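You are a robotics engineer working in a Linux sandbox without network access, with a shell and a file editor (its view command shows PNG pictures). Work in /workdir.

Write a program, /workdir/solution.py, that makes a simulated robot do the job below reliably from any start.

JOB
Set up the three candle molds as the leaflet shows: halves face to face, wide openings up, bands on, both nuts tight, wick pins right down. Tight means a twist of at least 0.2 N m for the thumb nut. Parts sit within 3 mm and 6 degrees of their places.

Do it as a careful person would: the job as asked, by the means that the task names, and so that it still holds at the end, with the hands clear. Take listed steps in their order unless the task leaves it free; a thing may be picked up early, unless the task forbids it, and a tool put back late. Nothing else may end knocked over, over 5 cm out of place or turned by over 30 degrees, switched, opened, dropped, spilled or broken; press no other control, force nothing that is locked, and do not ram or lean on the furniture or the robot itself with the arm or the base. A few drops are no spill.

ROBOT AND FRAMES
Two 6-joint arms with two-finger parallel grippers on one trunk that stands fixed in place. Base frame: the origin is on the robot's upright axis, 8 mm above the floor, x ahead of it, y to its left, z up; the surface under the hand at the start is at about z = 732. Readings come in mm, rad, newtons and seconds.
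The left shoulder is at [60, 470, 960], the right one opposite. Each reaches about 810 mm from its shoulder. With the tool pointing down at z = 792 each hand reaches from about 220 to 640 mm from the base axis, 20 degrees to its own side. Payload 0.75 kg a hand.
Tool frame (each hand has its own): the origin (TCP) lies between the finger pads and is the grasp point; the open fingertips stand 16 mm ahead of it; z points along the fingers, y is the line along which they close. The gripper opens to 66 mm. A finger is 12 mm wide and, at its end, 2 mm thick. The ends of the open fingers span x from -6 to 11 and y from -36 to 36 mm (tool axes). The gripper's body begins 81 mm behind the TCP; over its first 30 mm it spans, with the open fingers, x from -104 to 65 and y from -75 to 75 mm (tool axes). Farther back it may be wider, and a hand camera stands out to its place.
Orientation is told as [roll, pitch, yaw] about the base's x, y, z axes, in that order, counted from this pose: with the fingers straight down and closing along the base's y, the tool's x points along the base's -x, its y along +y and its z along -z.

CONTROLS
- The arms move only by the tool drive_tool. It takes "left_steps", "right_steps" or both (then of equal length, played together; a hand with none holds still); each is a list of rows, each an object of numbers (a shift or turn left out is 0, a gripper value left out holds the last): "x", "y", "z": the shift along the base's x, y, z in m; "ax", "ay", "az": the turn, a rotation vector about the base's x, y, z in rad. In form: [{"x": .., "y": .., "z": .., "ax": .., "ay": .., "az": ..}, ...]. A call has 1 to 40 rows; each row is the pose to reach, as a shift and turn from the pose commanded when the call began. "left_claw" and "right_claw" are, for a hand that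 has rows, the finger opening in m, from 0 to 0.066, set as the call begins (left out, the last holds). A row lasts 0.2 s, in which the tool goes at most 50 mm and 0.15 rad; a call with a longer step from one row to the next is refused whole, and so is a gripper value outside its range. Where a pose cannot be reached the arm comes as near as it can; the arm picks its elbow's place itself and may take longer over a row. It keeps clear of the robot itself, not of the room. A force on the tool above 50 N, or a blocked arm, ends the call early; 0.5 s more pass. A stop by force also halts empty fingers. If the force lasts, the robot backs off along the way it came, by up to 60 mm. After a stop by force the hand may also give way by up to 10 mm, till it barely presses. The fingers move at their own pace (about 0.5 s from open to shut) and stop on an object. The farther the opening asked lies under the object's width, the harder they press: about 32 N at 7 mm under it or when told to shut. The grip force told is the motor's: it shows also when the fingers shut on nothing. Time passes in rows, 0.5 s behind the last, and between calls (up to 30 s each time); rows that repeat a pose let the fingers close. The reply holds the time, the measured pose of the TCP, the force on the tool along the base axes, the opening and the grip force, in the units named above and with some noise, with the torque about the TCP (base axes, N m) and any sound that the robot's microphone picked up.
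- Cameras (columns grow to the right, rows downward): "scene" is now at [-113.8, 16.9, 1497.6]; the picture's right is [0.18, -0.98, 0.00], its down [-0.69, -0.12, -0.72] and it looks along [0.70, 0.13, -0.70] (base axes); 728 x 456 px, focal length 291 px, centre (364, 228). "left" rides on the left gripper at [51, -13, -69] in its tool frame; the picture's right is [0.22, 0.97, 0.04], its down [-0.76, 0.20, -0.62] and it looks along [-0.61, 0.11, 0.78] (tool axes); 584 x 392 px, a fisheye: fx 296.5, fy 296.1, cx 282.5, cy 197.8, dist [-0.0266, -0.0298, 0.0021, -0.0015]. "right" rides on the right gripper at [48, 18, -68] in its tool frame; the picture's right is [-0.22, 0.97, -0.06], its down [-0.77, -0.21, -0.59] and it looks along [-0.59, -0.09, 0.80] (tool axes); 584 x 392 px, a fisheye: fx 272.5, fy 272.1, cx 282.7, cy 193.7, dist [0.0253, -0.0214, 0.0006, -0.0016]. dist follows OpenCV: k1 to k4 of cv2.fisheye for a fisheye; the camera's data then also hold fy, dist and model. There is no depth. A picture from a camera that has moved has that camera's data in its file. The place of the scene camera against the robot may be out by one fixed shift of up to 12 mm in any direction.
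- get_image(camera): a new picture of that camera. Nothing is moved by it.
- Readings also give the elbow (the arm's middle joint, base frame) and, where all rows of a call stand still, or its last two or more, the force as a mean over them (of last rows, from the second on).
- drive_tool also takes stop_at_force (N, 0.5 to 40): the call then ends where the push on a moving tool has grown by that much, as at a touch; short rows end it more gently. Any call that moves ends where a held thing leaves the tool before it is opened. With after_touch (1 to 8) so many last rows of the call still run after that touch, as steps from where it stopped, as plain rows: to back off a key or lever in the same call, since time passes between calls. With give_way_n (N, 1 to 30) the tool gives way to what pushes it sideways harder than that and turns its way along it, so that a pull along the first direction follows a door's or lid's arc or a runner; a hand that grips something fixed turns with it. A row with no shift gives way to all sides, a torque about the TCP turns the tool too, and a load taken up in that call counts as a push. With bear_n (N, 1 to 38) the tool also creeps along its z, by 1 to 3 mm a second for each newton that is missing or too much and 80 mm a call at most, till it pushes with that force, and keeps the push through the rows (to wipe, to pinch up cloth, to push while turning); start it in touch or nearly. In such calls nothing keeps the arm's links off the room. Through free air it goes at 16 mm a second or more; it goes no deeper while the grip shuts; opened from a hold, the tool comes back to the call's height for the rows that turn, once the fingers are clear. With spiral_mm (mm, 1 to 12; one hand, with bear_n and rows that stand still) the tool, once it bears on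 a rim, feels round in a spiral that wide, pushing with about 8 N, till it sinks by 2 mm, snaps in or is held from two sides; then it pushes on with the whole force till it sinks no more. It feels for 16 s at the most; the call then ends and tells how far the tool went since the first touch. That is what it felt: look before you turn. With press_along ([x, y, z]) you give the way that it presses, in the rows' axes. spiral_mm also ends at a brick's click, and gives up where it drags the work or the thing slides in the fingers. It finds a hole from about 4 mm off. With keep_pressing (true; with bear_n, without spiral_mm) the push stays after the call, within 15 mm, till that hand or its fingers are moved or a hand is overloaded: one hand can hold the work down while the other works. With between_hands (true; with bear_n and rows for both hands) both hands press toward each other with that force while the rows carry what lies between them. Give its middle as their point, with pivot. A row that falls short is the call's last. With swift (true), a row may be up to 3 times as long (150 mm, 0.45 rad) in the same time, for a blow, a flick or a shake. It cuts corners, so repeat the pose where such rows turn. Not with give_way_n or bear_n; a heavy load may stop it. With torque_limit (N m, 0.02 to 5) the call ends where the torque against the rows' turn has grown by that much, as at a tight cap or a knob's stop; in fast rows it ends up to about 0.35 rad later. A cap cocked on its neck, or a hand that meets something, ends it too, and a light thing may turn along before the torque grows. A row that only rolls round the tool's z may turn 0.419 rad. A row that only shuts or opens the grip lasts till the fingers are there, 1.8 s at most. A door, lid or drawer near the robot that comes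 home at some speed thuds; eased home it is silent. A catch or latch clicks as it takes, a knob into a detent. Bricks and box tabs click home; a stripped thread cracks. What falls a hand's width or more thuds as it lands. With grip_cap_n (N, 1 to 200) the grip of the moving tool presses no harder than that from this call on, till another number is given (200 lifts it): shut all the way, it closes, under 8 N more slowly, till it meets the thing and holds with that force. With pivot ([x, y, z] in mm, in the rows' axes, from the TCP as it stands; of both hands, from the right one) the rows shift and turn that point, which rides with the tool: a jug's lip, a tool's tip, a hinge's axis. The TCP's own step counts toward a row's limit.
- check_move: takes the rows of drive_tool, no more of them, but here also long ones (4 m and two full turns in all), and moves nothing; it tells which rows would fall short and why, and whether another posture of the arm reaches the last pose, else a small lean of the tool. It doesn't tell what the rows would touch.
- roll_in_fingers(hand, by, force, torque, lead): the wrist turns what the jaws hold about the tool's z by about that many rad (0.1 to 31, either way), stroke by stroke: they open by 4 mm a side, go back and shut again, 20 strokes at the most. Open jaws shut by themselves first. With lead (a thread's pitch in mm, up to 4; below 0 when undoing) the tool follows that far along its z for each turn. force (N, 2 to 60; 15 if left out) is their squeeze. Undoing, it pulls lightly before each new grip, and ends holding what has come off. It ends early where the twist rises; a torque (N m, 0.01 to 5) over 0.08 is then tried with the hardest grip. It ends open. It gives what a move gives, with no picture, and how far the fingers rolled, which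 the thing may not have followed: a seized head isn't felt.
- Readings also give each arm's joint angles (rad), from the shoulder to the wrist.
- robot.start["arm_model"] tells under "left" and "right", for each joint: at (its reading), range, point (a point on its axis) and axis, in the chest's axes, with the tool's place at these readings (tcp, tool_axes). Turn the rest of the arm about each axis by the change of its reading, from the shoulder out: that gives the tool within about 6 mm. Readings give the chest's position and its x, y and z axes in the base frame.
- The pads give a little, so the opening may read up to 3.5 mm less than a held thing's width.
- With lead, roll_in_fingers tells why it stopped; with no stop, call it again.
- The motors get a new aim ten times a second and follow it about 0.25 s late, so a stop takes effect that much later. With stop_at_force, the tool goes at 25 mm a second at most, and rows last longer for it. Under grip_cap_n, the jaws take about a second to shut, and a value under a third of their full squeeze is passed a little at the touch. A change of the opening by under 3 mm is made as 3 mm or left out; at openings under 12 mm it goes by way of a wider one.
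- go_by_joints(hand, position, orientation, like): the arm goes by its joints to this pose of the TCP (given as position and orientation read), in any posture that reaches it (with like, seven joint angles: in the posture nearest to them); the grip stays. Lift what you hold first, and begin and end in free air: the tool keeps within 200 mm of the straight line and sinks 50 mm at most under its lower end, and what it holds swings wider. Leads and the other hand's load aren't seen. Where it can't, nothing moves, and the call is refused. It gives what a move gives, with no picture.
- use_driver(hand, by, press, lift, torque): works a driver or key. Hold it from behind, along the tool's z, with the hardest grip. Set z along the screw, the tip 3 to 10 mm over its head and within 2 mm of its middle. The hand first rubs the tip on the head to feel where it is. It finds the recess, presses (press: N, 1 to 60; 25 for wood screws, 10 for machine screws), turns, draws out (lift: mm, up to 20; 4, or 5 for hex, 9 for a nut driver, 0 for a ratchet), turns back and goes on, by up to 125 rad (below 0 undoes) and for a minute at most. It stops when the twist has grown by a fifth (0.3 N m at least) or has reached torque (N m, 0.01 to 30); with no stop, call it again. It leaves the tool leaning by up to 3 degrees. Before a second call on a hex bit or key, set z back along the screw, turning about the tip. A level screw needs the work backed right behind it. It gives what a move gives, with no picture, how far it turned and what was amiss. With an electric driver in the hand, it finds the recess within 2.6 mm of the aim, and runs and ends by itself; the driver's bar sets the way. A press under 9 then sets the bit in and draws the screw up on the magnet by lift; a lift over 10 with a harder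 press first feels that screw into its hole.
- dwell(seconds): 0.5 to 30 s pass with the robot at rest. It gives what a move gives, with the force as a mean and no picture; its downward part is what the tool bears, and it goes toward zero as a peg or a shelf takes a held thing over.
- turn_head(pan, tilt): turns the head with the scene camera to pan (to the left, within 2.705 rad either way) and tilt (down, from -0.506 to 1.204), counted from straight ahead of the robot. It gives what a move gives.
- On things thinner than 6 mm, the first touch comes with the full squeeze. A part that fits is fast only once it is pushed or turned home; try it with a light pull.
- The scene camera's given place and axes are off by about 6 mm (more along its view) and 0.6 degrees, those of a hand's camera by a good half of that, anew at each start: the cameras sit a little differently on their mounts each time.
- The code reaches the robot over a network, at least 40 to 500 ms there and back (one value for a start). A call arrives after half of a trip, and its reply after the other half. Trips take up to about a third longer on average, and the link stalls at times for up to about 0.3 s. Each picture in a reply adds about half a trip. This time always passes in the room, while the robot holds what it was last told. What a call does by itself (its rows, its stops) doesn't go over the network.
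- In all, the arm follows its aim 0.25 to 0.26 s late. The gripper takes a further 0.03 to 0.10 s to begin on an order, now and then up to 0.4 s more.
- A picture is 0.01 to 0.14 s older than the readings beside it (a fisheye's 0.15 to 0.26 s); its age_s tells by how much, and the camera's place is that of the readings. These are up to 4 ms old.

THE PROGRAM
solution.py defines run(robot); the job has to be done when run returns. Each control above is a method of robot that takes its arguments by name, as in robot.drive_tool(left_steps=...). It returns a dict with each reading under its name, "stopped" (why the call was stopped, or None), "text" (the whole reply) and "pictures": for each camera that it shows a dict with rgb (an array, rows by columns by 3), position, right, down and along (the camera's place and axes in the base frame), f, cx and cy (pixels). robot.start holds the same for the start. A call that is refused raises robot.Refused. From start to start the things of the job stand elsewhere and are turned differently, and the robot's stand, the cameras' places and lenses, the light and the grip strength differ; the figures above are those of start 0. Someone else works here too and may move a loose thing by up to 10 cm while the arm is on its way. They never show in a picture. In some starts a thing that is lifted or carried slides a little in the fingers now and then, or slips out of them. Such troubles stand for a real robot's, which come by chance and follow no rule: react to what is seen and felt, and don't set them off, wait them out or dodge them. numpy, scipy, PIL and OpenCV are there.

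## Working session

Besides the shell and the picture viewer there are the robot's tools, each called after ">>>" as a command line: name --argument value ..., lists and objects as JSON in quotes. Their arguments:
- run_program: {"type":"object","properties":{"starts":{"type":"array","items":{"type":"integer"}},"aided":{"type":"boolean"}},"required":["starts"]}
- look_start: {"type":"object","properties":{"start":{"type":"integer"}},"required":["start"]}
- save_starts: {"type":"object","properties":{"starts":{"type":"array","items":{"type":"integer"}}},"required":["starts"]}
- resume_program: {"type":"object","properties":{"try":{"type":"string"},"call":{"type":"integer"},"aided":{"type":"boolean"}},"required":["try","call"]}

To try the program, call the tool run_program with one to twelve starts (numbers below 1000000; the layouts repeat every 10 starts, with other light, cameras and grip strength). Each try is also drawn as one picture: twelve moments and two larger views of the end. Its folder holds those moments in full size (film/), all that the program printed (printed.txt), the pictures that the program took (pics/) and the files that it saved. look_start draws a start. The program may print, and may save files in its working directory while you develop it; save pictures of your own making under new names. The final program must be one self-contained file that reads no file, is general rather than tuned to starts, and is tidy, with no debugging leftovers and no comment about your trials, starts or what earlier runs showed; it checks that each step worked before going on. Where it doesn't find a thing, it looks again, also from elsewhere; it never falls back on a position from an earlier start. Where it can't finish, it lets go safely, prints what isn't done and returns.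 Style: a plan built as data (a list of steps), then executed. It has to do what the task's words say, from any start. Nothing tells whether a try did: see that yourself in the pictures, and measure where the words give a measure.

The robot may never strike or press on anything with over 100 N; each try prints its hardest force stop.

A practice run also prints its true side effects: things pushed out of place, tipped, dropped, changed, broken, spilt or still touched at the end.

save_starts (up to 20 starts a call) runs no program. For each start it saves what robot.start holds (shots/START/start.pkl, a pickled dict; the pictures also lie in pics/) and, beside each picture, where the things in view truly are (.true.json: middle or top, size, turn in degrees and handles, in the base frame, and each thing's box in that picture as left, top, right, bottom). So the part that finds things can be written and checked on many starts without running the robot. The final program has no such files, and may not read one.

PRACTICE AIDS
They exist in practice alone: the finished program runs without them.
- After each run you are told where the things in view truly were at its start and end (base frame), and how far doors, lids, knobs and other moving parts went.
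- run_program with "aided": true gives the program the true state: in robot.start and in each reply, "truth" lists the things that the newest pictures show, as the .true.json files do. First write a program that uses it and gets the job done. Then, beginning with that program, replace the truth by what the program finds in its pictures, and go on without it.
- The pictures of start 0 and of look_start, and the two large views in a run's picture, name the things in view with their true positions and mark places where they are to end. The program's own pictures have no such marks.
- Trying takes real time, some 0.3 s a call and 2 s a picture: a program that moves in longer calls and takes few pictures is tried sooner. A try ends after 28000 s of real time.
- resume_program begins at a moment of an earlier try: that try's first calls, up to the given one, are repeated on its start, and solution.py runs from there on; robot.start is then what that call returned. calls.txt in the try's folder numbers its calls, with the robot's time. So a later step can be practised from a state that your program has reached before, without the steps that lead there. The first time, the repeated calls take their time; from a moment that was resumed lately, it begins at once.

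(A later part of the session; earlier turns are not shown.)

```bash
cd /workdir; cat src/j_job.py
```

```text
# --------------------------------------------------------------------------
# The steps of the job
# --------------------------------------------------------------------------

# A part's place on the base: where its origin goes, its heading, the height at which it first meets the other parts,
# and how far beside its place it hovers, enters, and is pushed at the end.
Seat = namedtuple("Seat", "name place yaw entry beside", defaults=[(0, 0, 0)])
HOVER, SEAT_MM, SEAT_ANGLE = 12, 3, 6 * DEG
LIGHT_GRIP, HARD_GRIP = 10, 200
# Twists (N m) as read at the wrist, whose own friction makes up about 0.04 of them.
SNUG_TWIST, LEAST_TWIST, TIGHT_TWIST = 0.14, 0.27, 0.35
BASE_WEIGHT, STUD_GRIP = 11.5, 110


@lru_cache(None)
def column(x, y):
    return block((-x, -y, -200), (x, y, 200))


def strength(reach, wrist_reach):
    """How many newtons a hand can lift with its fingers and its wrist that far out from the shoulder."""
    return (13400 - 16 * wrist_reach) / reach - 3


def best_tilt(T, scale, enough):
    """How many newtons the arms can lift at the base's studs, and the tilted pose that shares the load to that end."""
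    options = []
    for degrees in sorted(range(-18, 19, 3), key=abs):
        P = T @ turned(np.eye(4), degrees * DEG * Y, np.sign(degrees) * 150 * scale * X)
        studs = apply(P, scale * np.array([(x, 0, STUD_GRIP) for x in STUDS]))[:, :2]
        shares = norm(studs[::-1] - apply(P, 12 * Z)[:2], axis=1) / norm(studs[1] - studs[0])
        reaches = norm(studs - ((60, 470), (60, -470)), axis=1)
        options.append((min(*(strength(reaches, reaches - 140) / shares), enough), P))
    return max(options, key=lambda option: option[0])


class Job(Hands):
    failed_lifts = 0

    def survey(self):
        """Find the hand cameras' mounts and the parts."""
        self.call("turn_head", pan=0.1, tilt=0.85)
        view = self.overview()
        for arm in self.arms:
            shots = [(View(self.robot.start["pictures"][arm.side]), self.robot.start[arm.side + "_gripper_width"]),
                     (self.picture(arm.side), arm.opening)]
            arm.camera.value = find_mount(shots, arm.camera.value)
            A = adjoint(inverse(arm.camera.value))
            arm.camera.loosen(A @ spread(0.4, 0.3) @ A.T)
        for name in ("plate", "bridge", "base"):
            if not self.loose(name):
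                self.discover(view, self.head, name)
        self.find_base()
        self.middle = self.base.middle()[1]
        self.find_leaflet()
        self.sweep(LOOSE_KINDS)
        self.find_pin_block()

    def find_base(self):
        """Its y is to point away from the robot."""
        self.search_for("base")
        self.base = self.loose("base")[0]
        if self.base.pose()[0, 1] < 0:
            self.base.relabel(rot(np.pi * Z))

    def find_leaflet(self):
        """The leaflet is the white card that leans back behind the base."""
        redness, _, brightness = np.moveaxis(self.table_tones(), -1, 0)
        behind = apply(inverse(self.base.pose()), GRID)[..., 1] > 55
        bright = behind & (brightness > np.clip(0.55 * np.percentile(brightness[behind], 98), 0.1, 0.25))
        white = GRID[ndimage.binary_opening(bright & (redness < np.median(redness[bright]) + 0.04), iterations=2)]
        if len(white) > 100:
            R = max(turns(Z, *range(-20, 21)), key=lambda R: (white @ R[:, 0] < (white @ R[:, 0]).min() + 14).sum())
            x, y, _ = (white @ R).T
            ends = y[x < x.min() + 30].min() - 8, y[x < x.min() + 30].max() + 8
            corners = [(x.min() + back, end, self.kit.table + z) for end in ends
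                       for back, z in ((-6, 0), (150, 0), (75, 330), (150, 330))]
            self.walls = [Solid(corners @ R.T)]
            note('leaflet', self.walls[0].corners[[0, 4], :2])  # DEV

    def find_pin_block(self):
        """The pins stand in a row in a wooden block, high enough to be caught by a passing hand."""
        if self.missing("pin"):
            self.discover(self.overview(), self.head, "pin")
        for part in self.loose("pin"):
            if part in self.parts and part.trust < 2:
                self.inspect(part)
        pins = sorted((part.middle() for part in self.loose("pin")), key=lambda p: p[1])
        if len(pins) > 1:
            along = unit((pins[-1] - pins[0]) * (1, 1, 0))
            row = np.linspace(pins[0] - 22 * along, pins[-1] + 22 * along, 40) * (1, 1, 0) + (self.kit.table + 40) * Z
            self.pin_block = balls(np.vstack([row + aside * np.cross(Z, along) for aside in (-15, 0, 15)]), 0)

    def wood(self):
        """Points on the wooden boards and rests, with the piece of its rest that the plate may hide."""
        wood = GRID[self.table_tones()[..., 0] > 0.06] + (self.kit.table + 10) * Z
        for part in self.loose("nut") + self.loose("band"):
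            wood = wood[norm(wood - part.middle(), axis=1) > part.shape.high[0] + 20]
        for plate in self.loose("plate"):
            wood = np.vstack([wood, apply(plate.pose(), plate.shape.points * (0.4, 1.4, 0))])
        return wood

    def footprint_gap(self, poses, points):
        """How near the base in any of these poses comes to the points, as seen from above."""
        footprint = column(*self.base.shape.high[:2].round())
        return min(footprint.placed(T).distance(points[:, :3]).min(initial=99) for T in poses)

    def working_place(self, wood):
        """Where the base is to stand: close to the robot, where both hands reach it from above."""
        places = [pose((x, y, self.kit.table), rot(-np.pi / 2 * Z)) for x in (264, 254) for y in (15, 35, -5)]
        return max(places, key=lambda T: min(self.footprint_gap([T], wood), 15))

    def seems_bare(self, T):
        """Whether a close look shows no small part that has got unseen to where the base is to stand."""
        known = list(self.parts)
        for arm, x in zip(self.arms, SOCKETS[::2]):
            self.scan([arm], apply(T, x * X), ("half", "band", "nut", "pin"), True, 130)
            for part in self.parts:
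                if part not in known and self.footprint_gap([T], part.cloud()) < 20:
                    self.inspect(part)
                    return False
        return True

    def base_lies_flat(self):
        return apply(self.base.pose(), self.base.shape.corners * (1, 1, 0))[:, 2].max() < self.kit.table + 4

    def base_within_reach(self):
        T = self.base.pose()
        near = abs(T[0, 3] - 259) < 17 and abs(T[1, 3] - 15) < 35
        return near and angle(T[:3, 1], X) < 5 * DEG and self.base_lies_flat()

    def lifting_place(self, wood, others):
        """Where to slide the base so that the arms can lift it, and the parts that are in the way."""
        start, need = self.base.pose(), BASE_WEIGHT + 2 + 2 * self.failed_lifts
        bother = 1 / (1 + 3 * self.failed_lifts)
        clouds = ([wood] + [part.cloud() for part in others]
                  + [np.linspace(*wall.corners[[0, 4]]) for wall in self.walls])
        margins = [min(self.footprint_gap([start], cloud) - 1, 3 + 7 * bother) for cloud in clouds]
        best = best_tilt(start, self.kit.scale, need)[0] + 0.4 * bother, start, []
        for size in np.geomspace(1, 0.1, 1500):
            T = (start if size > 0.5 else best[1]) @ exp(size * chance.normal(0, (45, 45, 0, 0, 0, 0.3)))
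            step = log(inverse(start) @ T)
            merit = best_tilt(T, self.kit.scale, need)[0] - bother * (norm(step[:2]) + 150 * abs(step[5])) / 300
            if merit > best[0]:
                way = between(start, T, 4)
                met = [self.footprint_gap(way, cloud) < margin for cloud, margin in zip(clouds, margins)]
                blocking = list(itertools.compress(others, met[1:]))
                merit -= 1.5 * bother * len(blocking)
                if len(blocking) == sum(met) and merit > best[0]:
                    best = merit, T, blocking
        note('  lifting place', best[0], log(inverse(start) @ best[1]) * (1, 1, 0, 0, 0, 57), [p.name for p in best[2]])  # DEV
        return best[1:]

    def bring_base(self):
        """Clear the working place and carry the base there; where it is too heavy to lift, first slide it nearer."""
        slid = False
        for arm in filter(self.held, self.arms):
            self.put_away(arm)
        for _ in range(12):
            if self.base_within_reach():
                return
            self.find_lost()
            wood, others = self.wood(), [part for part in self.loose() if part is not self.base]
            goal = self.working_place(wood)
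            may_slide = not slid and self.base_lies_flat()
            place, blocking = self.lifting_place(wood, others) if may_slide else (self.base.pose(), [])
            blocking += [part for part in others if self.footprint_gap([goal], part.cloud()) < 20
                         or self.footprint_gap([goal], part.middle()[None]) < (80 if part.name == "bridge" else 55)
                         or part.name == "half" and self.footprint_gap(between(place, goal, 9)[1:], part.cloud()) < 25]
            if blocking:
                lane = Solid(np.vstack([column(215, 95).placed(T).corners for T in (goal, place)]))
                self.set_aside(blocking[0], lane)
            elif not np.allclose(place, self.base.pose()):
                Carrying(self, between(self.base.pose(), place, 3), (50, 85, STUD_GRIP), BASE_WEIGHT / 3).run()
                slid = True
            elif self.seems_bare(goal):
                Carrying(self, self.base_way(goal, others), (STUD_GRIP,), BASE_WEIGHT).run()
        raise Trouble("the base doesn't get to its working place")

    def base_way(self, goal, others):
        """The poses through which the base is carried: tilted toward the weaker arm at first, and just high enough."""
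        start = self.base.pose()
        stops = between(best_tilt(start, self.kit.scale, 1.6 * BASE_WEIGHT)[1], goal, 5)
        top = max([30] + [part.cloud()[:, 2].max() - self.kit.table for part in others
                          if self.footprint_gap(between(start, goal, 9)[1:], part.cloud()) < 25])
        lows = [apply(T, self.base.shape.corners)[:, 2].min() - self.kit.table for T in stops]
        note('  tilt', angle(stops[0][:3, 2], Z) / DEG, 'top', top)  # DEV
        return ([start, shifted(stops[0], 12 * Z)] + [shifted(T, (top + 28 - low) * Z) for T, low in zip(stops, lows)]
                + [shifted(goal, 5 * Z)])

    def look_at_base(self):
        """Look at it with each free hand's camera; gives what was made out of it and of the parts that it bears."""
        seen = set()
        for arm in self.free_arms(self.base.middle()):
            points = apply(self.base.pose(), np.array([(x, 0, 70) for x in SOCKETS]))
            if self.face([arm], points, 250, 50, Y, self.parts):
                seen |= self.made_out(self.look(arm, self.base)[1])
        return seen

    def seek_base(self):
        """Look at the whole of the base from afar, to find it again after a shove."""
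        points = apply(self.base.pose(), np.array([(1.2 * x, 0, 70) for x in (*STUDS, 0)]))
        arm = self.face(self.free_arms(self.base.middle()), points, 330, 50, Y, self.parts)
        if arm:
            self.refit_base(self.picture(arm.side), arm.camera)

    def refit_base(self, view, camera):
        """Fit the base and what it bears from many poses, and keep the outcome in which most of it fits."""
        parts = sorted([self.base] + self.seated(), key=lambda part: part.name != "plate")
        T, before, outcomes = self.base.pose(), self.belief.state(), []
        for degrees, x in itertools.product(range(-35, 36, 5), SOCKETS):
            self.belief.restore(before)
            self.base.rest_at(T @ pose(x * X, rot(degrees * DEG * Z)), 30, 3)
            fits = self.fit_in_turn(view, camera, parts, None).values()
            outcomes.append((sum((fit.score - KEEP_SCORE) * fit.extent for fit in fits), self.belief.state()))
        note('  refit base', np.sort([o[0] for o in outcomes])[::-1][:6])  # DEV
        self.belief.restore(max(outcomes + [(0, before)], key=lambda outcome: outcome[0])[1])

    def made_out(self, fits):
        """What fits of the base and the parts that it bears; nothing if the plate, which shows best, doesn't."""
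        seen = {part for part in [self.base] + self.seated() if part in fits and fits[part].good()}
        return seen if seen >= fits.keys() & self.seated("plate") else set()

    def seat_pose(self, seat):
        return pose(self.kit.scale * np.array(seat.place), rot(seat.yaw * DEG * Z))

    def occupant(self, seat):
        return next((part for part in self.seated() if part.seat == seat), None)

    def sits_in(self, part, seat):
        """Whether the part's top is where the seat wants it.

        A nut may be farther down its stud, and a band, which its mold half hides, may seem farther off.
        """
        T, handling = inverse(self.seat_pose(seat)) @ part.seen_from(self.base)[0], HANDLING[part.name]
        tops = self.kit.scale * np.array(handling.keys) + part.shape.high[2] * Z
        floor = (-np.inf, -np.inf, 0 if part.name == "nut" and T[2, 3] > -12 else -np.inf)
        miss = min(norm(np.maximum(apply(T, tops) - tops @ R.T, floor), axis=1).max() for R in handling.alike)
        note('  sits', part.name, apply(T, tops) - tops, rotvec(T[:3, :3]) / DEG)  # DEV
        return max(miss / SEAT_MM, angle(T[:3, 2], Z) / SEAT_ANGLE) < (1.5 if part.name == "band" else 1)

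    def confirm(self, part, arm=None):
        """Make sure by eye that a part sits in its seat; if not, it and what it holds up count as loose again."""
        for slope in (None, 55, 35)[arm is None:]:
            if slope:
                part.shake(2, 3, apply(part.pose(), part.shape.high[2] * Z))
                points = apply(part.pose(), part.shape.points[part.shape.points[:, 2] > part.shape.high[2] - 15][::6])
                arm = self.face(self.free_arms(part.middle()), points, max(170, 1.6 * part.shape.high[0]), slope,
                                ignoring=[part])
            fit = arm and self.look(arm, part)[1].get(part)
            if fit and fit.good() and self.sits_in(part, part.seat):
                return True
        mold = part.seat.place[0] if part.name == "half" else None
        for other in self.seated():
            if other is part or other.seat.place[0] == mold and other.seat.place[1] <= 0:
                other.unseat()
        return False

    def check_molds(self, suspects):
        """Make sure of these seated parts, unless the plate covers them; tells whether they all sit right."""
        return bool(self.seated("plate")) or all([self.confirm(part) for part in suspects if part.seat])

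    def allow_for_play(self):
        """The base may have been nudged, and each part may lie anywhere within the play of its seat."""
        self.base.shake((1, 1, 0.1), (0.02, 0.02, 0.3), self.base.pose()[:3, 3])
        for part in self.seated():
            if part.name != "nut":
< truncated lines 268-380 >
... arm, grip in self.grips.items()}

    def take(self):
        job, base = self.job, self.job.base
        for arm, T in self.tools(base.pose()).items():
            job.travel(arm, backed(T, BACK_OFF), 40)
        for arm in job.arms:
            fit = job.look(arm, base)[1].get(base)
            if fit and not fit.good():
                raise Trouble("the base isn't where it was")
        for arm, T in self.tools(base.pose()).items():
            job.reach_in(arm, T)
        job.set_fingers(dict.fromkeys(job.arms, 0))

    def go(self, T):
        job, tools = self.job, self.tools(T)
        for _ in range(3):
            if min(arm.opening for arm in job.arms) < 3:
                raise Trouble("a stud isn't in the fingers")
            count = int(max(norm((arm.pose() - tools[arm])[:3, 3]) for arm in job.arms) / 10) + 2
            job.move({arm: [arm.joints(P) for P in between(arm.pose(), tools[arm], count)[1:]] for arm in job.arms})
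            note('  carry', *[arm.pose()[:3, 3] - tools[arm][:3, 3] for arm in job.arms], *[arm.trim[1] * 1000 for arm in job.arms])  # DEV
            if max((tools[arm] - arm.pose())[2, 3] for arm in job.arms) < 7:
                return
        job.failed_lifts += 1
        raise Trouble("the base is too heavy this far out")

    def leave(self, T):
        """Let the base down at T, or else straight down onto whatever is under it."""
        job, tools = self.job, self.tools(self.way[-1] if T is None else T)
        if T is None:
            left, right = (apply(arm.pose(), TIP - 8 * Z) for arm in job.arms)
            T = pose((left + right) / 2, rot(heading(right - left) * Z))
            tools = {arm: shifted(arm.pose(), (tools[arm] - arm.pose())[2, 3] * Z) for arm in job.arms}
            job.base.rest_at(shifted(T, (job.kit.table + 10 - T[2, 3]) * Z), 20, 6, fallen=True)
        elif T is self.way[0]:
            job.base.shake((8, 8, 0.2), (0.05, 0.05, 3), T[:3, 3])
        else:
            job.base.rest_at(T, 8, 3)
        for arm in job.arms:
            arm.load, arm.trim = 0, np.zeros(6)
        with suppress(Trouble):
            job.play({arm: np.linspace(arm.command, arm.commands([arm.joints(tools[arm])])[0], 12) for arm in job.arms})
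        job.set_fingers(dict.fromkeys(job.arms, 40))
        job.move({arm: arm.line(arm.pose(), backed(arm.pose(), BACK_OFF)) for arm in job.arms})

    def run(self):
        job, end = self.job, self.way[0]
        self.take()
        correction = (job.base.pose() - self.way[0])[:3, 3]
        try:
            for arm in job.arms:
                arm.load = self.load / 2
            for T, share in zip(self.way[1:], np.linspace(1, 0, len(self.way) - 1)):
                if norm((T - self.way[0])[:2, 3]) > 20:
                    end = None
                self.go(shifted(T, share * correction))
            end = shifted(T, (job.kit.table - T[2, 3]) * Z)
        finally:
            self.leave(end)
        if not job.look_at_base():
            raise Trouble("the base isn't where it was put")


class Insertion:
    """Putting the held part into its seat. Places are told from the seat, along the axes of the part that guides it."""

    # SURE: how well (mm) its place has to be known; SWING: by how many degrees the hand's own camera may misjudge it;
    # STRAY: how far (mm) it may slide aside on the way down; PRESS: how far (mm) past its seat it is driven;
    # SHORT: how high (mm) over its seat it may be let go; PECKS: how often it is aimed anew.
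    GUIDE, SURE, SWING, STRAY, PRESS, SHORT, PECKS = "base", 0.6, 0, 9, 4, SEAT_MM, 12

    def __init__(self, job, arm, seat):
        self.job, self.arm, self.seat, self.part = job, arm, seat, job.held(arm)
        self.entry = seat.entry * job.kit.scale
        self.keys = job.kit.scale * np.array(HANDLING[seat.name].keys)
        self.guide = (job.seated(self.GUIDE) + [job.base])[0]
        self.check_load()
        job.allow_for_play()
        goal = job.base.pose() @ job.seat_pose(seat)
        self.part.relabel((inverse(job.best_turn(arm, goal, self.entry + HOVER)) @ goal)[:3, :3])
        self.goal = inverse(self.guide.pose()) @ goal

    def tool(self, *offset):
        """The tool pose that puts the part that far from its seat."""
        return self.guide.pose() @ shifted(self.goal, offset) @ inverse(self.part.value)

    def offsets(self):
        return apply(self.part.seen_from(self.guide)[0], self.keys) - apply(self.goal, self.keys)

    def height(self):
        return self.offsets()[:, 2].mean()

    def doubt(self):
        """The key point that is least well known against the guide: how badly, along which way, and where it is."""
        J = self.part.seen_from(self.guide)[1]
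        R, doubts = self.part.pose()[:3, :3], []
        for key in self.keys:
            K = (R @ np.c_[np.eye(3), -skew(key)] @ J)[:2]
            values, vectors = np.linalg.eigh(K @ self.job.belief.cov @ K.T)
            doubts.append((np.sqrt(values[1]), np.r_[vectors[:, 1], 0], apply(self.part.pose(), key)))
        return max(doubts, key=lambda doubt: doubt[0])

    def check_load(self):
        if not self.job.check_load(self.arm):
            raise Trouble(f"the {self.part.name} isn't in the fingers as it should be")

    def sight(self):
        """Look with the hand's own camera, then with the other hand's till the part's place is well known."""
        job, other = self.job, self.job.other(self.arm)
        self.check_load()
        self.part.slip(0, self.SWING, 0)
        for slope, enough in ((30, self.SURE), (30, self.SURE), (55, 2.5 * self.SURE), (15, 2.5 * self.SURE)):
            doubt, blind, key = self.doubt()
            note('  doubt', doubt, blind[:2], 'at', self.offsets())  # DEV
            points = key - HOVER / 2 * Z + np.array([(0, 0, 5), (0, 0, -3)])
            if doubt < enough or not job.face([other], points, 170, slope, blind, [self.part]):
                break
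            job.look(other, self.part)
        if job.base in job.fits and not job.made_out(job.fits):
            raise Trouble("the base isn't where it was")
        if norm(other.pose()[:3, 3] - self.part.middle()) < 330:
            job.park(other)

    def sink(self, x, y):
        """Go down in short pushes as far as the part goes; gives the height that is left."""
        while True:
            height = min(self.height(), self.entry)
            push = 6 if height > self.entry - 4 else 12
            self.job.glide(self.arm, self.tool(x, y, max(height - push, -self.PRESS)), push / 3, gain=0)
            note('  sink', self.offsets())  # DEV
            if norm(self.offsets().mean(0)[:2] - (x, y)) > self.STRAY:
                return self.entry
            if self.height() > height - 3 or self.height() < 2:
                return self.height()

    def enter(self):
        """Aim and go down; where the part lands on a rim, lift it and aim again."""
        job, arm, part = self.job, self.arm, self.part
        hover, aside, _ = self.seat.beside
        job.travel(arm, self.tool(0, hover, self.entry + HOVER))
        for attempt in range(self.PECKS):
            if attempt % 2 == 0:
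                self.sight()
            x, y = chance.normal(0, min(0.1 * attempt, 0.6), 2)
            job.settle(arm, self.tool(x, y + aside, self.entry + 4), apply(part.value, self.keys))
            note('  settled', self.offsets(), 'attempt', attempt + 1)  # DEV
            if self.sink(x, y + aside) < self.SHORT:
                return
            job.glide(arm, self.tool(x, y + aside, self.entry + 6), 4)
            part.shake(0.3, 1, arm.pose()[:3, 3])
        raise Trouble(f"the {part.name} doesn't go in")

    def finish(self):
        job, arm = self.job, self.arm
        _, aside, home = self.seat.beside
        if home != aside:
            job.glide(arm, self.tool(0, aside, 3), 2, gain=0)
            job.glide(arm, self.tool(0, home, 3), 2, gain=0)
        job.glide(arm, self.tool(0, home, -self.PRESS), 2, gain=0)
        note('  home', self.offsets())  # DEV
        job.let_go(arm, job.base)

    def run(self):
        job, part = self.job, self.part
        self.enter()
        self.finish()
        part.seat = self.seat
        if not job.confirm(part, self.arm):
            raise Trouble(f"the {part.name} doesn't sit right")
        if not job.check_molds([other for other, fit in job.fits.items() if fit.score < 0.45]):
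            raise Trouble("another part has left its seat")


class PinInsertion(Insertion):
    GUIDE, SURE, SWING, STRAY, PRESS, SHORT, PECKS = "bridge", 0.5, 6, 5, 0, 10, 20


class Screwing:
    """Turning a nut on its stud, stroke by stroke."""

    # FEED: the thread's mm per rad; STROKE: the rad that the wrist turns in one go;
    # DOWN: how high (mm) over the bridge a nut that rests on it may seem to be.
    FEED, STROKE, DOWN = 1.25 / (2 * np.pi), 5.2, 3.5

    def __init__(self, job, seat):
        self.job, self.nut = job, job.occupant(seat)
        self.grip = HANDLING["nut"].fitting[0]
        self.arm = job.free_arms(self.nut.middle())[0]
        self.place_other_hand(job.other(self.arm))
        job.go_past(self.arm, backed(self.arm.forward(self.posture()), BACK_OFF), self.grip.width + SPARE_OPENING)
        self.look()

    def place_other_hand(self, arm):
        self.job.park(arm)

    def height(self):
        return self.nut.value[2, 3] - BRIDGE_TOP * self.job.kit.scale

    def posture(self):
        """The joint angles at which a stroke begins."""
        scale = self.job.kit.scale
        T = self.job.base.pose() @ pose((scale * self.nut.seat.place[0], 0, scale * BRIDGE_TOP + max(self.height(), 0)))
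        return np.r_[self.arm.joints(self.grip.tool(T, scale))[:5], -self.STROKE / 2]

    def look(self):
        self.nut.shake((0.1, 0.1, 0.4), 0.3)
        self.job.base.shake((1, 1, 0.1), (0.02, 0.02, 1), self.nut.middle())
        fits = self.job.look(self.arm, self.nut)[1]
        note('  nut', self.height(), 'base', self.job.base.pose()[:2, 3], heading(self.job.base.pose()[:, 0]) / DEG)  # DEV
        if self.nut not in self.job.made_out(fits):
            raise Trouble("the nut isn't where it was")

    def grasp(self, force):
        job, arm = self.job, self.arm
        job.play({arm: [arm.command - (self.STROKE / 2 + arm.angles()[5]) * np.eye(6)[5]]})
        job.settle(arm, arm.forward(self.posture()), within=1.5)
        job.set_fingers({arm: 0}, 7, grip_cap_n=force)
        if abs(arm.opening + 1 - self.grip.width * job.kit.scale) > 6:
            raise Trouble("the fingers missed the nut")

    def release(self):
        eased = np.r_[self.arm.command[:5], self.arm.reading[5]]
        self.job.play({self.arm: [eased] * 4}, {self.arm: self.grip.width + SPARE_OPENING}, grip_cap_n=HARD_GRIP)
        self.look()

    def turn(self, by):
        arm, before = self.arm, self.arm.reading[5]
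        self.job.play({arm: [arm.command + by * np.eye(6)[5]] * 2})
        self.nut.value = shifted(self.nut.value, (before - arm.reading[5]) * self.FEED * Z)
        note(f'  turned {arm.reading[5] - before:.3f} lag {arm.command[5] - arm.reading[5]:.3f} twist {arm.twist:.2f} open {arm.opening}')  # DEV

    def stroke(self, force, twist, most=STROKE):
        """Turn by some rad at most, in steps that shrink as the twist nears that much; gives the twist reached."""
        arm, twists, reached, felt, step = self.arm, [0, 0], 0, 0, 0.04
        self.grasp(force)
        off_the_nut = arm.opening - 2.8
        while reached < twist and most > 0 and arm.opening > off_the_nut:
            self.turn(min(step, most))
            most -= step
            twists = twists[-2:] + [arm.twist]
            reached = max(reached, np.mean(twists), arm.twist - 0.1)
            if reached > LEAST_TWIST and arm.twist < reached - 0.07:
                break
            felt = max(reached, *twists, felt - 0.015)
            if felt > 0.13:
                step = np.clip(twist - felt - 0.05, 0.03, 1.5 * step)
            else:
                step = min(max(0.25, self.height() - 2), 2 * step)
        self.release()
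        return reached

    def leave(self):
        self.job.glide(self.arm, backed(self.arm.pose(), BACK_OFF), 8)
        if self.height() > self.DOWN:
            self.nut.unseat()
            raise Trouble("the nut doesn't run down")

    def run_down(self):
        """Stop a little over the bridge: pressing on one end alone would lever the other end up."""
        stuck = max(self.height() - 2, self.DOWN)
        for strokes in range(12):
            left = (self.height() - 0.9) / self.FEED
            if left < 1 or strokes == 5 and self.height() > stuck:
                break
            if self.stroke(LIGHT_GRIP, SNUG_TWIST, min(left, self.STROKE)) >= SNUG_TWIST or left < self.STROKE:
                break
        self.leave()

    def turn_till(self, twist):
        """Turn till the twist is that much, or nearly so where the fingers keep slipping."""
        twists = itertools.accumulate((self.stroke(HARD_GRIP, twist) for _ in range(6)), max)
        done = any(most >= twist or strokes > 2 and most >= LEAST_TWIST for strokes, most in enumerate(twists, 1))
        self.leave()
        if not done:
            raise Trouble("the nut doesn't get tight")


class Tightening(Screwing):
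    """Screwing while the other hand holds the plate's far end, as the base may otherwise turn along."""

    def place_other_hand(self, arm):
        job, scale, plate = self.job, self.job.kit.scale, self.job.seated("plate")[0]
        swept = np.vstack([self.arm.cloud(np.r_[self.posture()[:5], roll]) for roll in np.arange(-3, 3, 0.5)])
        room, ratings = Room(job, [plate]), {}
        for grip in grips([(-self.nut.seat.place[0], 0, -3)], [90], 52, (30, 20, 40, 50, 10)):
            T = grip.tool(plate.pose(), scale)
            gap = arm_gap(arm, arm.joints(T), open_hand(WIDE_OPEN), swept)
            ratings[grip] = grip.merit * room.rate(arm, T, grip.width * scale, 0) * ramp(gap, 15, 40)
        grip = max(ratings, key=ratings.get)
        note('  steady', ratings[grip], grip.tool(plate.pose(), scale)[:3, 2] * 10)  # DEV
        if ratings[grip] == 0:
            raise Trouble("the plate's end can't be reached")
        job.travel(arm, backed(grip.tool(plate.pose(), scale), BACK_OFF), WIDE_OPEN)
        job.base.shake((1, 1, 0.1), (0.02, 0.02, 1))
        if not job.made_out(job.look(arm, plate)[1]):
            raise Trouble("the plate isn't where it was")
        job.reach_in(arm, grip.tool(plate.pose(), scale))
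        job.set_fingers({arm: 0}, 7, grip_cap_n=LIGHT_GRIP)
        note('  width', arm.opening, 'of', grip.width * scale)  # DEV
        if abs(arm.opening + 1 - grip.width * scale) > 6:
            raise Trouble("the fingers missed the plate")

    def leave(self):
        other = self.job.other(self.arm)
        self.job.set_fingers({other: WIDE_OPEN}, grip_cap_n=HARD_GRIP)
        self.job.glide(other, backed(other.pose(), BACK_OFF), 8)
        super().leave()
```

```bash
cd /workdir; md5sum solution.py old/final_050.py runs/050_start112/solution.py; ls runs | tail -3; sed -n 266,382p src/j_job.py
```

```text
953b03b6c6f844182ce766244c999240  solution.py
953b03b6c6f844182ce766244c999240  old/final_050.py
953b03b6c6f844182ce766244c999240  runs/050_start112/solution.py
050_start119
050_start120
050_start121
        for part in self.seated():
            if part.name != "nut":
                part.value = self.seat_pose(part.seat)
                part.renew(0 * part.own(), spread(*HANDLING[part.name].play))

    def strays(self):
        """The loose parts that lie on the base or against it, the halves last."""
        over = block(self.base.shape.low, self.base.shape.high + 99 * Z).placed(self.base.pose())
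        return [part for part in sorted(self.loose(), key=lambda part: part.name == "half")
                if part is not self.base and part.trust > 0 and over.distance(part.cloud()[:, :3]).min() < 3]

    def clear_base(self, seat):
        """Take the loose parts off the base, but for one of the seat's kind, which may turn out to sit in it."""
        for part in self.strays():
            if part in self.parts and self.inspect(part) and part.name == seat.name and self.sits_in(part, seat):
                part.attach(self.base)
                part.seat = seat
                return
        self.find_lost()
        for part in self.strays():
            if part in self.parts and (part.name != seat.name or len(self.strays()) > 1):
                self.set_aside(part, None)

    def fit(self, seat):
        """Fetch a part and put it in its seat."""
        arm = next(filter(self.held, self.arms), None)
        if arm and (self.held(arm).name != seat.name or self.strays()):
            arm = self.put_away(arm)
        if self.strays():
            self.clear_base(seat)
        if not self.occupant(seat):
            goal, lift = self.base.pose() @ self.seat_pose(seat), seat.entry * self.kit.scale + HOVER
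            arm = arm or self.fetch(seat.name, goal, lift, self.strays())
            checkpoint(self, 'holding')  # DEV
            (PinInsertion if seat.name == "pin" else Insertion)(self, arm, seat).run()

    def run_down(self, seat):
        Screwing(self, seat).run_down()

    def touch_down(self, seat):
        Screwing(self, seat).turn_till(SNUG_TWIST)

    def tighten(self, seat):
        Tightening(self, seat).turn_till(TIGHT_TWIST)

    def ease_off(self, arm):
        """Open an empty hand and draw it back from anything that is between its fingers."""
        self.set_fingers({arm: max(arm.opening + SPARE_OPENING, 30)}, grip_cap_n=HARD_GRIP)
        room, body = Room(self, (), self.other(arm)), self.body(arm)
        path = [arm.angles()] + arm.line(arm.pose(), backed(arm.pose(), BACK_OFF), 8)
        if room.gap(arm, path[0], body) < min(room.gap(arm, path[-1], body), 10) and arm.path_slack(path) > 0:
            self.move({arm: path[1:]})

    def recover(self, setbacks):
        """Take stock after a step went wrong; where it keeps going wrong, the hand begins afresh."""
        for arm in self.arms:
            if not self.held(arm):
                self.ease_off(arm)
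            elif not self.check_load(arm) or setbacks % (4 if self.held(arm).name == "pin" else 2) == 0:
                self.put_away(arm)
        if self.base is None:
            return
        for afresh in (setbacks % 3 == 0, True):
            if afresh:
                self.seek_base()
            self.base.shake((4, 4, 0.1), (0.02, 0.02, 1), self.base.pose()[:3, 3])
            seen = self.look_at_base()
            if any(KINDS[part.name].count == 1 for part in seen):
                break
        else:
            if self.seated():
                raise Trouble("the base can't be made out")
            self.drop(self.base)
            self.find_base()
        self.check_molds([part for part in self.seated() if part not in seen])
        self.find_lost()

    def withdraw(self):
        """Leave nothing in the fingers and take both hands away."""
        for way_out in (self.put_away, self.put_anyhow):
            for arm in filter(self.held, self.arms):
                with suppress(Trouble):
                    way_out(arm)
        for arm in 2 * sorted(self.arms, key=lambda arm: -arm.pose()[2, 3]):
            with suppress(Trouble):
                self.park(arm)


class Carrying:
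    """Moving the base through some poses with both hands, which hold its studs and bear that many newtons."""

    def __init__(self, job, way, heights, load):
        self.job, self.way, self.load = job, way, load
        self.grips = {arm: self.best_grip(arm, x, heights) for arm, x in zip(job.arms, STUDS)}

    def best_grip(self, arm, x, heights):
        """Of the grips that do for the whole way, the one that leaves the arm the most strength."""
        room, best = Room(self.job, [self.job.base]), (0, None)
        for grip in grips([(x, 0, z) for z in heights], range(0, 360, 10), 8, range(30, 80, 7), depth=8, ways=[1]):
            tools = [grip.tool(T, self.job.kit.scale, 0) for T in self.way]
            reaches = [norm((backed(tools[1], mm)[:3, 3] - arm.shoulder)[:2]) for mm in (0, arm.hand)]
            rating = (max(strength(*reaches), 1) * heights[0] / grip.point[2]
                      * ramp(arm.path_slack([arm.joints(T) for T in tools]), 0, 0.12))
            if rating > best[0]:
                path = [arm.joints(P) for T0, T1 in zip(tools, tools[1:]) for P in between(T0, T1, 3)]
                rating *= ramp(min(room.rate(arm, tools[0], 30, 0), room.rate(arm, tools[-1], 30, 0)), 0, 0.5)
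                rating *= ramp(min(room.gap(arm, q, open_hand(8)) for q in path), 0, 15) * (arm.path_slack(path) > 0.05)
                best = max(best, (rating, grip), key=lambda pair: pair[0])
        note('  stud grip', arm.side, best[0], best[1] and (best[1].tool(self.way[0], 1)[:3, 2].round(2).tolist(), best[1].point[2]))  # DEV
        if best[1] is None:
            raise Trouble("the base's studs can't be reached")
        return best[1]

    def tools(self, T):
        return {arm: grip.tool(T, self.job.kit.scale, 0) for arm, grip in self.grips.items()}

    def take(self):
```

```bash
cd /workdir; cat > dev/t_leaf.py <<'E'
import sys,glob,cv2,numpy as np
tiles=[]
for d in sorted(glob.glob(f'runs/{sys.argv[1]}_start*')):
    f=sorted(glob.glob(d+'/film/*.png'))[-1]
    im=cv2.imread(f)
    g=im.min(2)
    m=(g>np.percentile(g,97)).astype('u1'); m[:,:180]=0; m[:,460:]=0; m[200:]=0
    m=cv2.morphologyEx(m,cv2.MORPH_CLOSE,np.ones((9,9)))
    n,l,s,c=cv2.connectedComponentsWithStats(m)
    k=1+np.argmax(s[1:,4]); x,y=c[k].astype(int)
    y=max(y,60)
    t=cv2.resize(im[y-60:y+60,x-70:x+70],(350,300),interpolation=cv2.INTER_CUBIC)
    cv2.putText(t,d[-3:],(5,20),0,.6,(0,255,255),2); tiles.append(t)
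while len(tiles)%4: tiles.append(tiles[0]*0)
a=cv2.imread('runs/050_start121/film/'+sorted(x.split('/')[-1] for x in glob.glob('runs/050_start121/film/*'))[1])
b=cv2.imread(sorted(glob.glob('runs/050_start121/film/*'))[-1])
tiles[-2]=cv2.resize(a[150:270,230:370],(350,300),interpolation=cv2.INTER_CUBIC)
tiles[-1]=cv2.resize(b[150:270,230:370],(350,300),interpolation=cv2.INTER_CUBIC)
cv2.imwrite('v/leaf.png',np.vstack([np.hstack(tiles[i:i+4]) for i in range(0,len(tiles),4)]))
E
python3 dev/t_leaf.py 050
```

```text
(no output)
```

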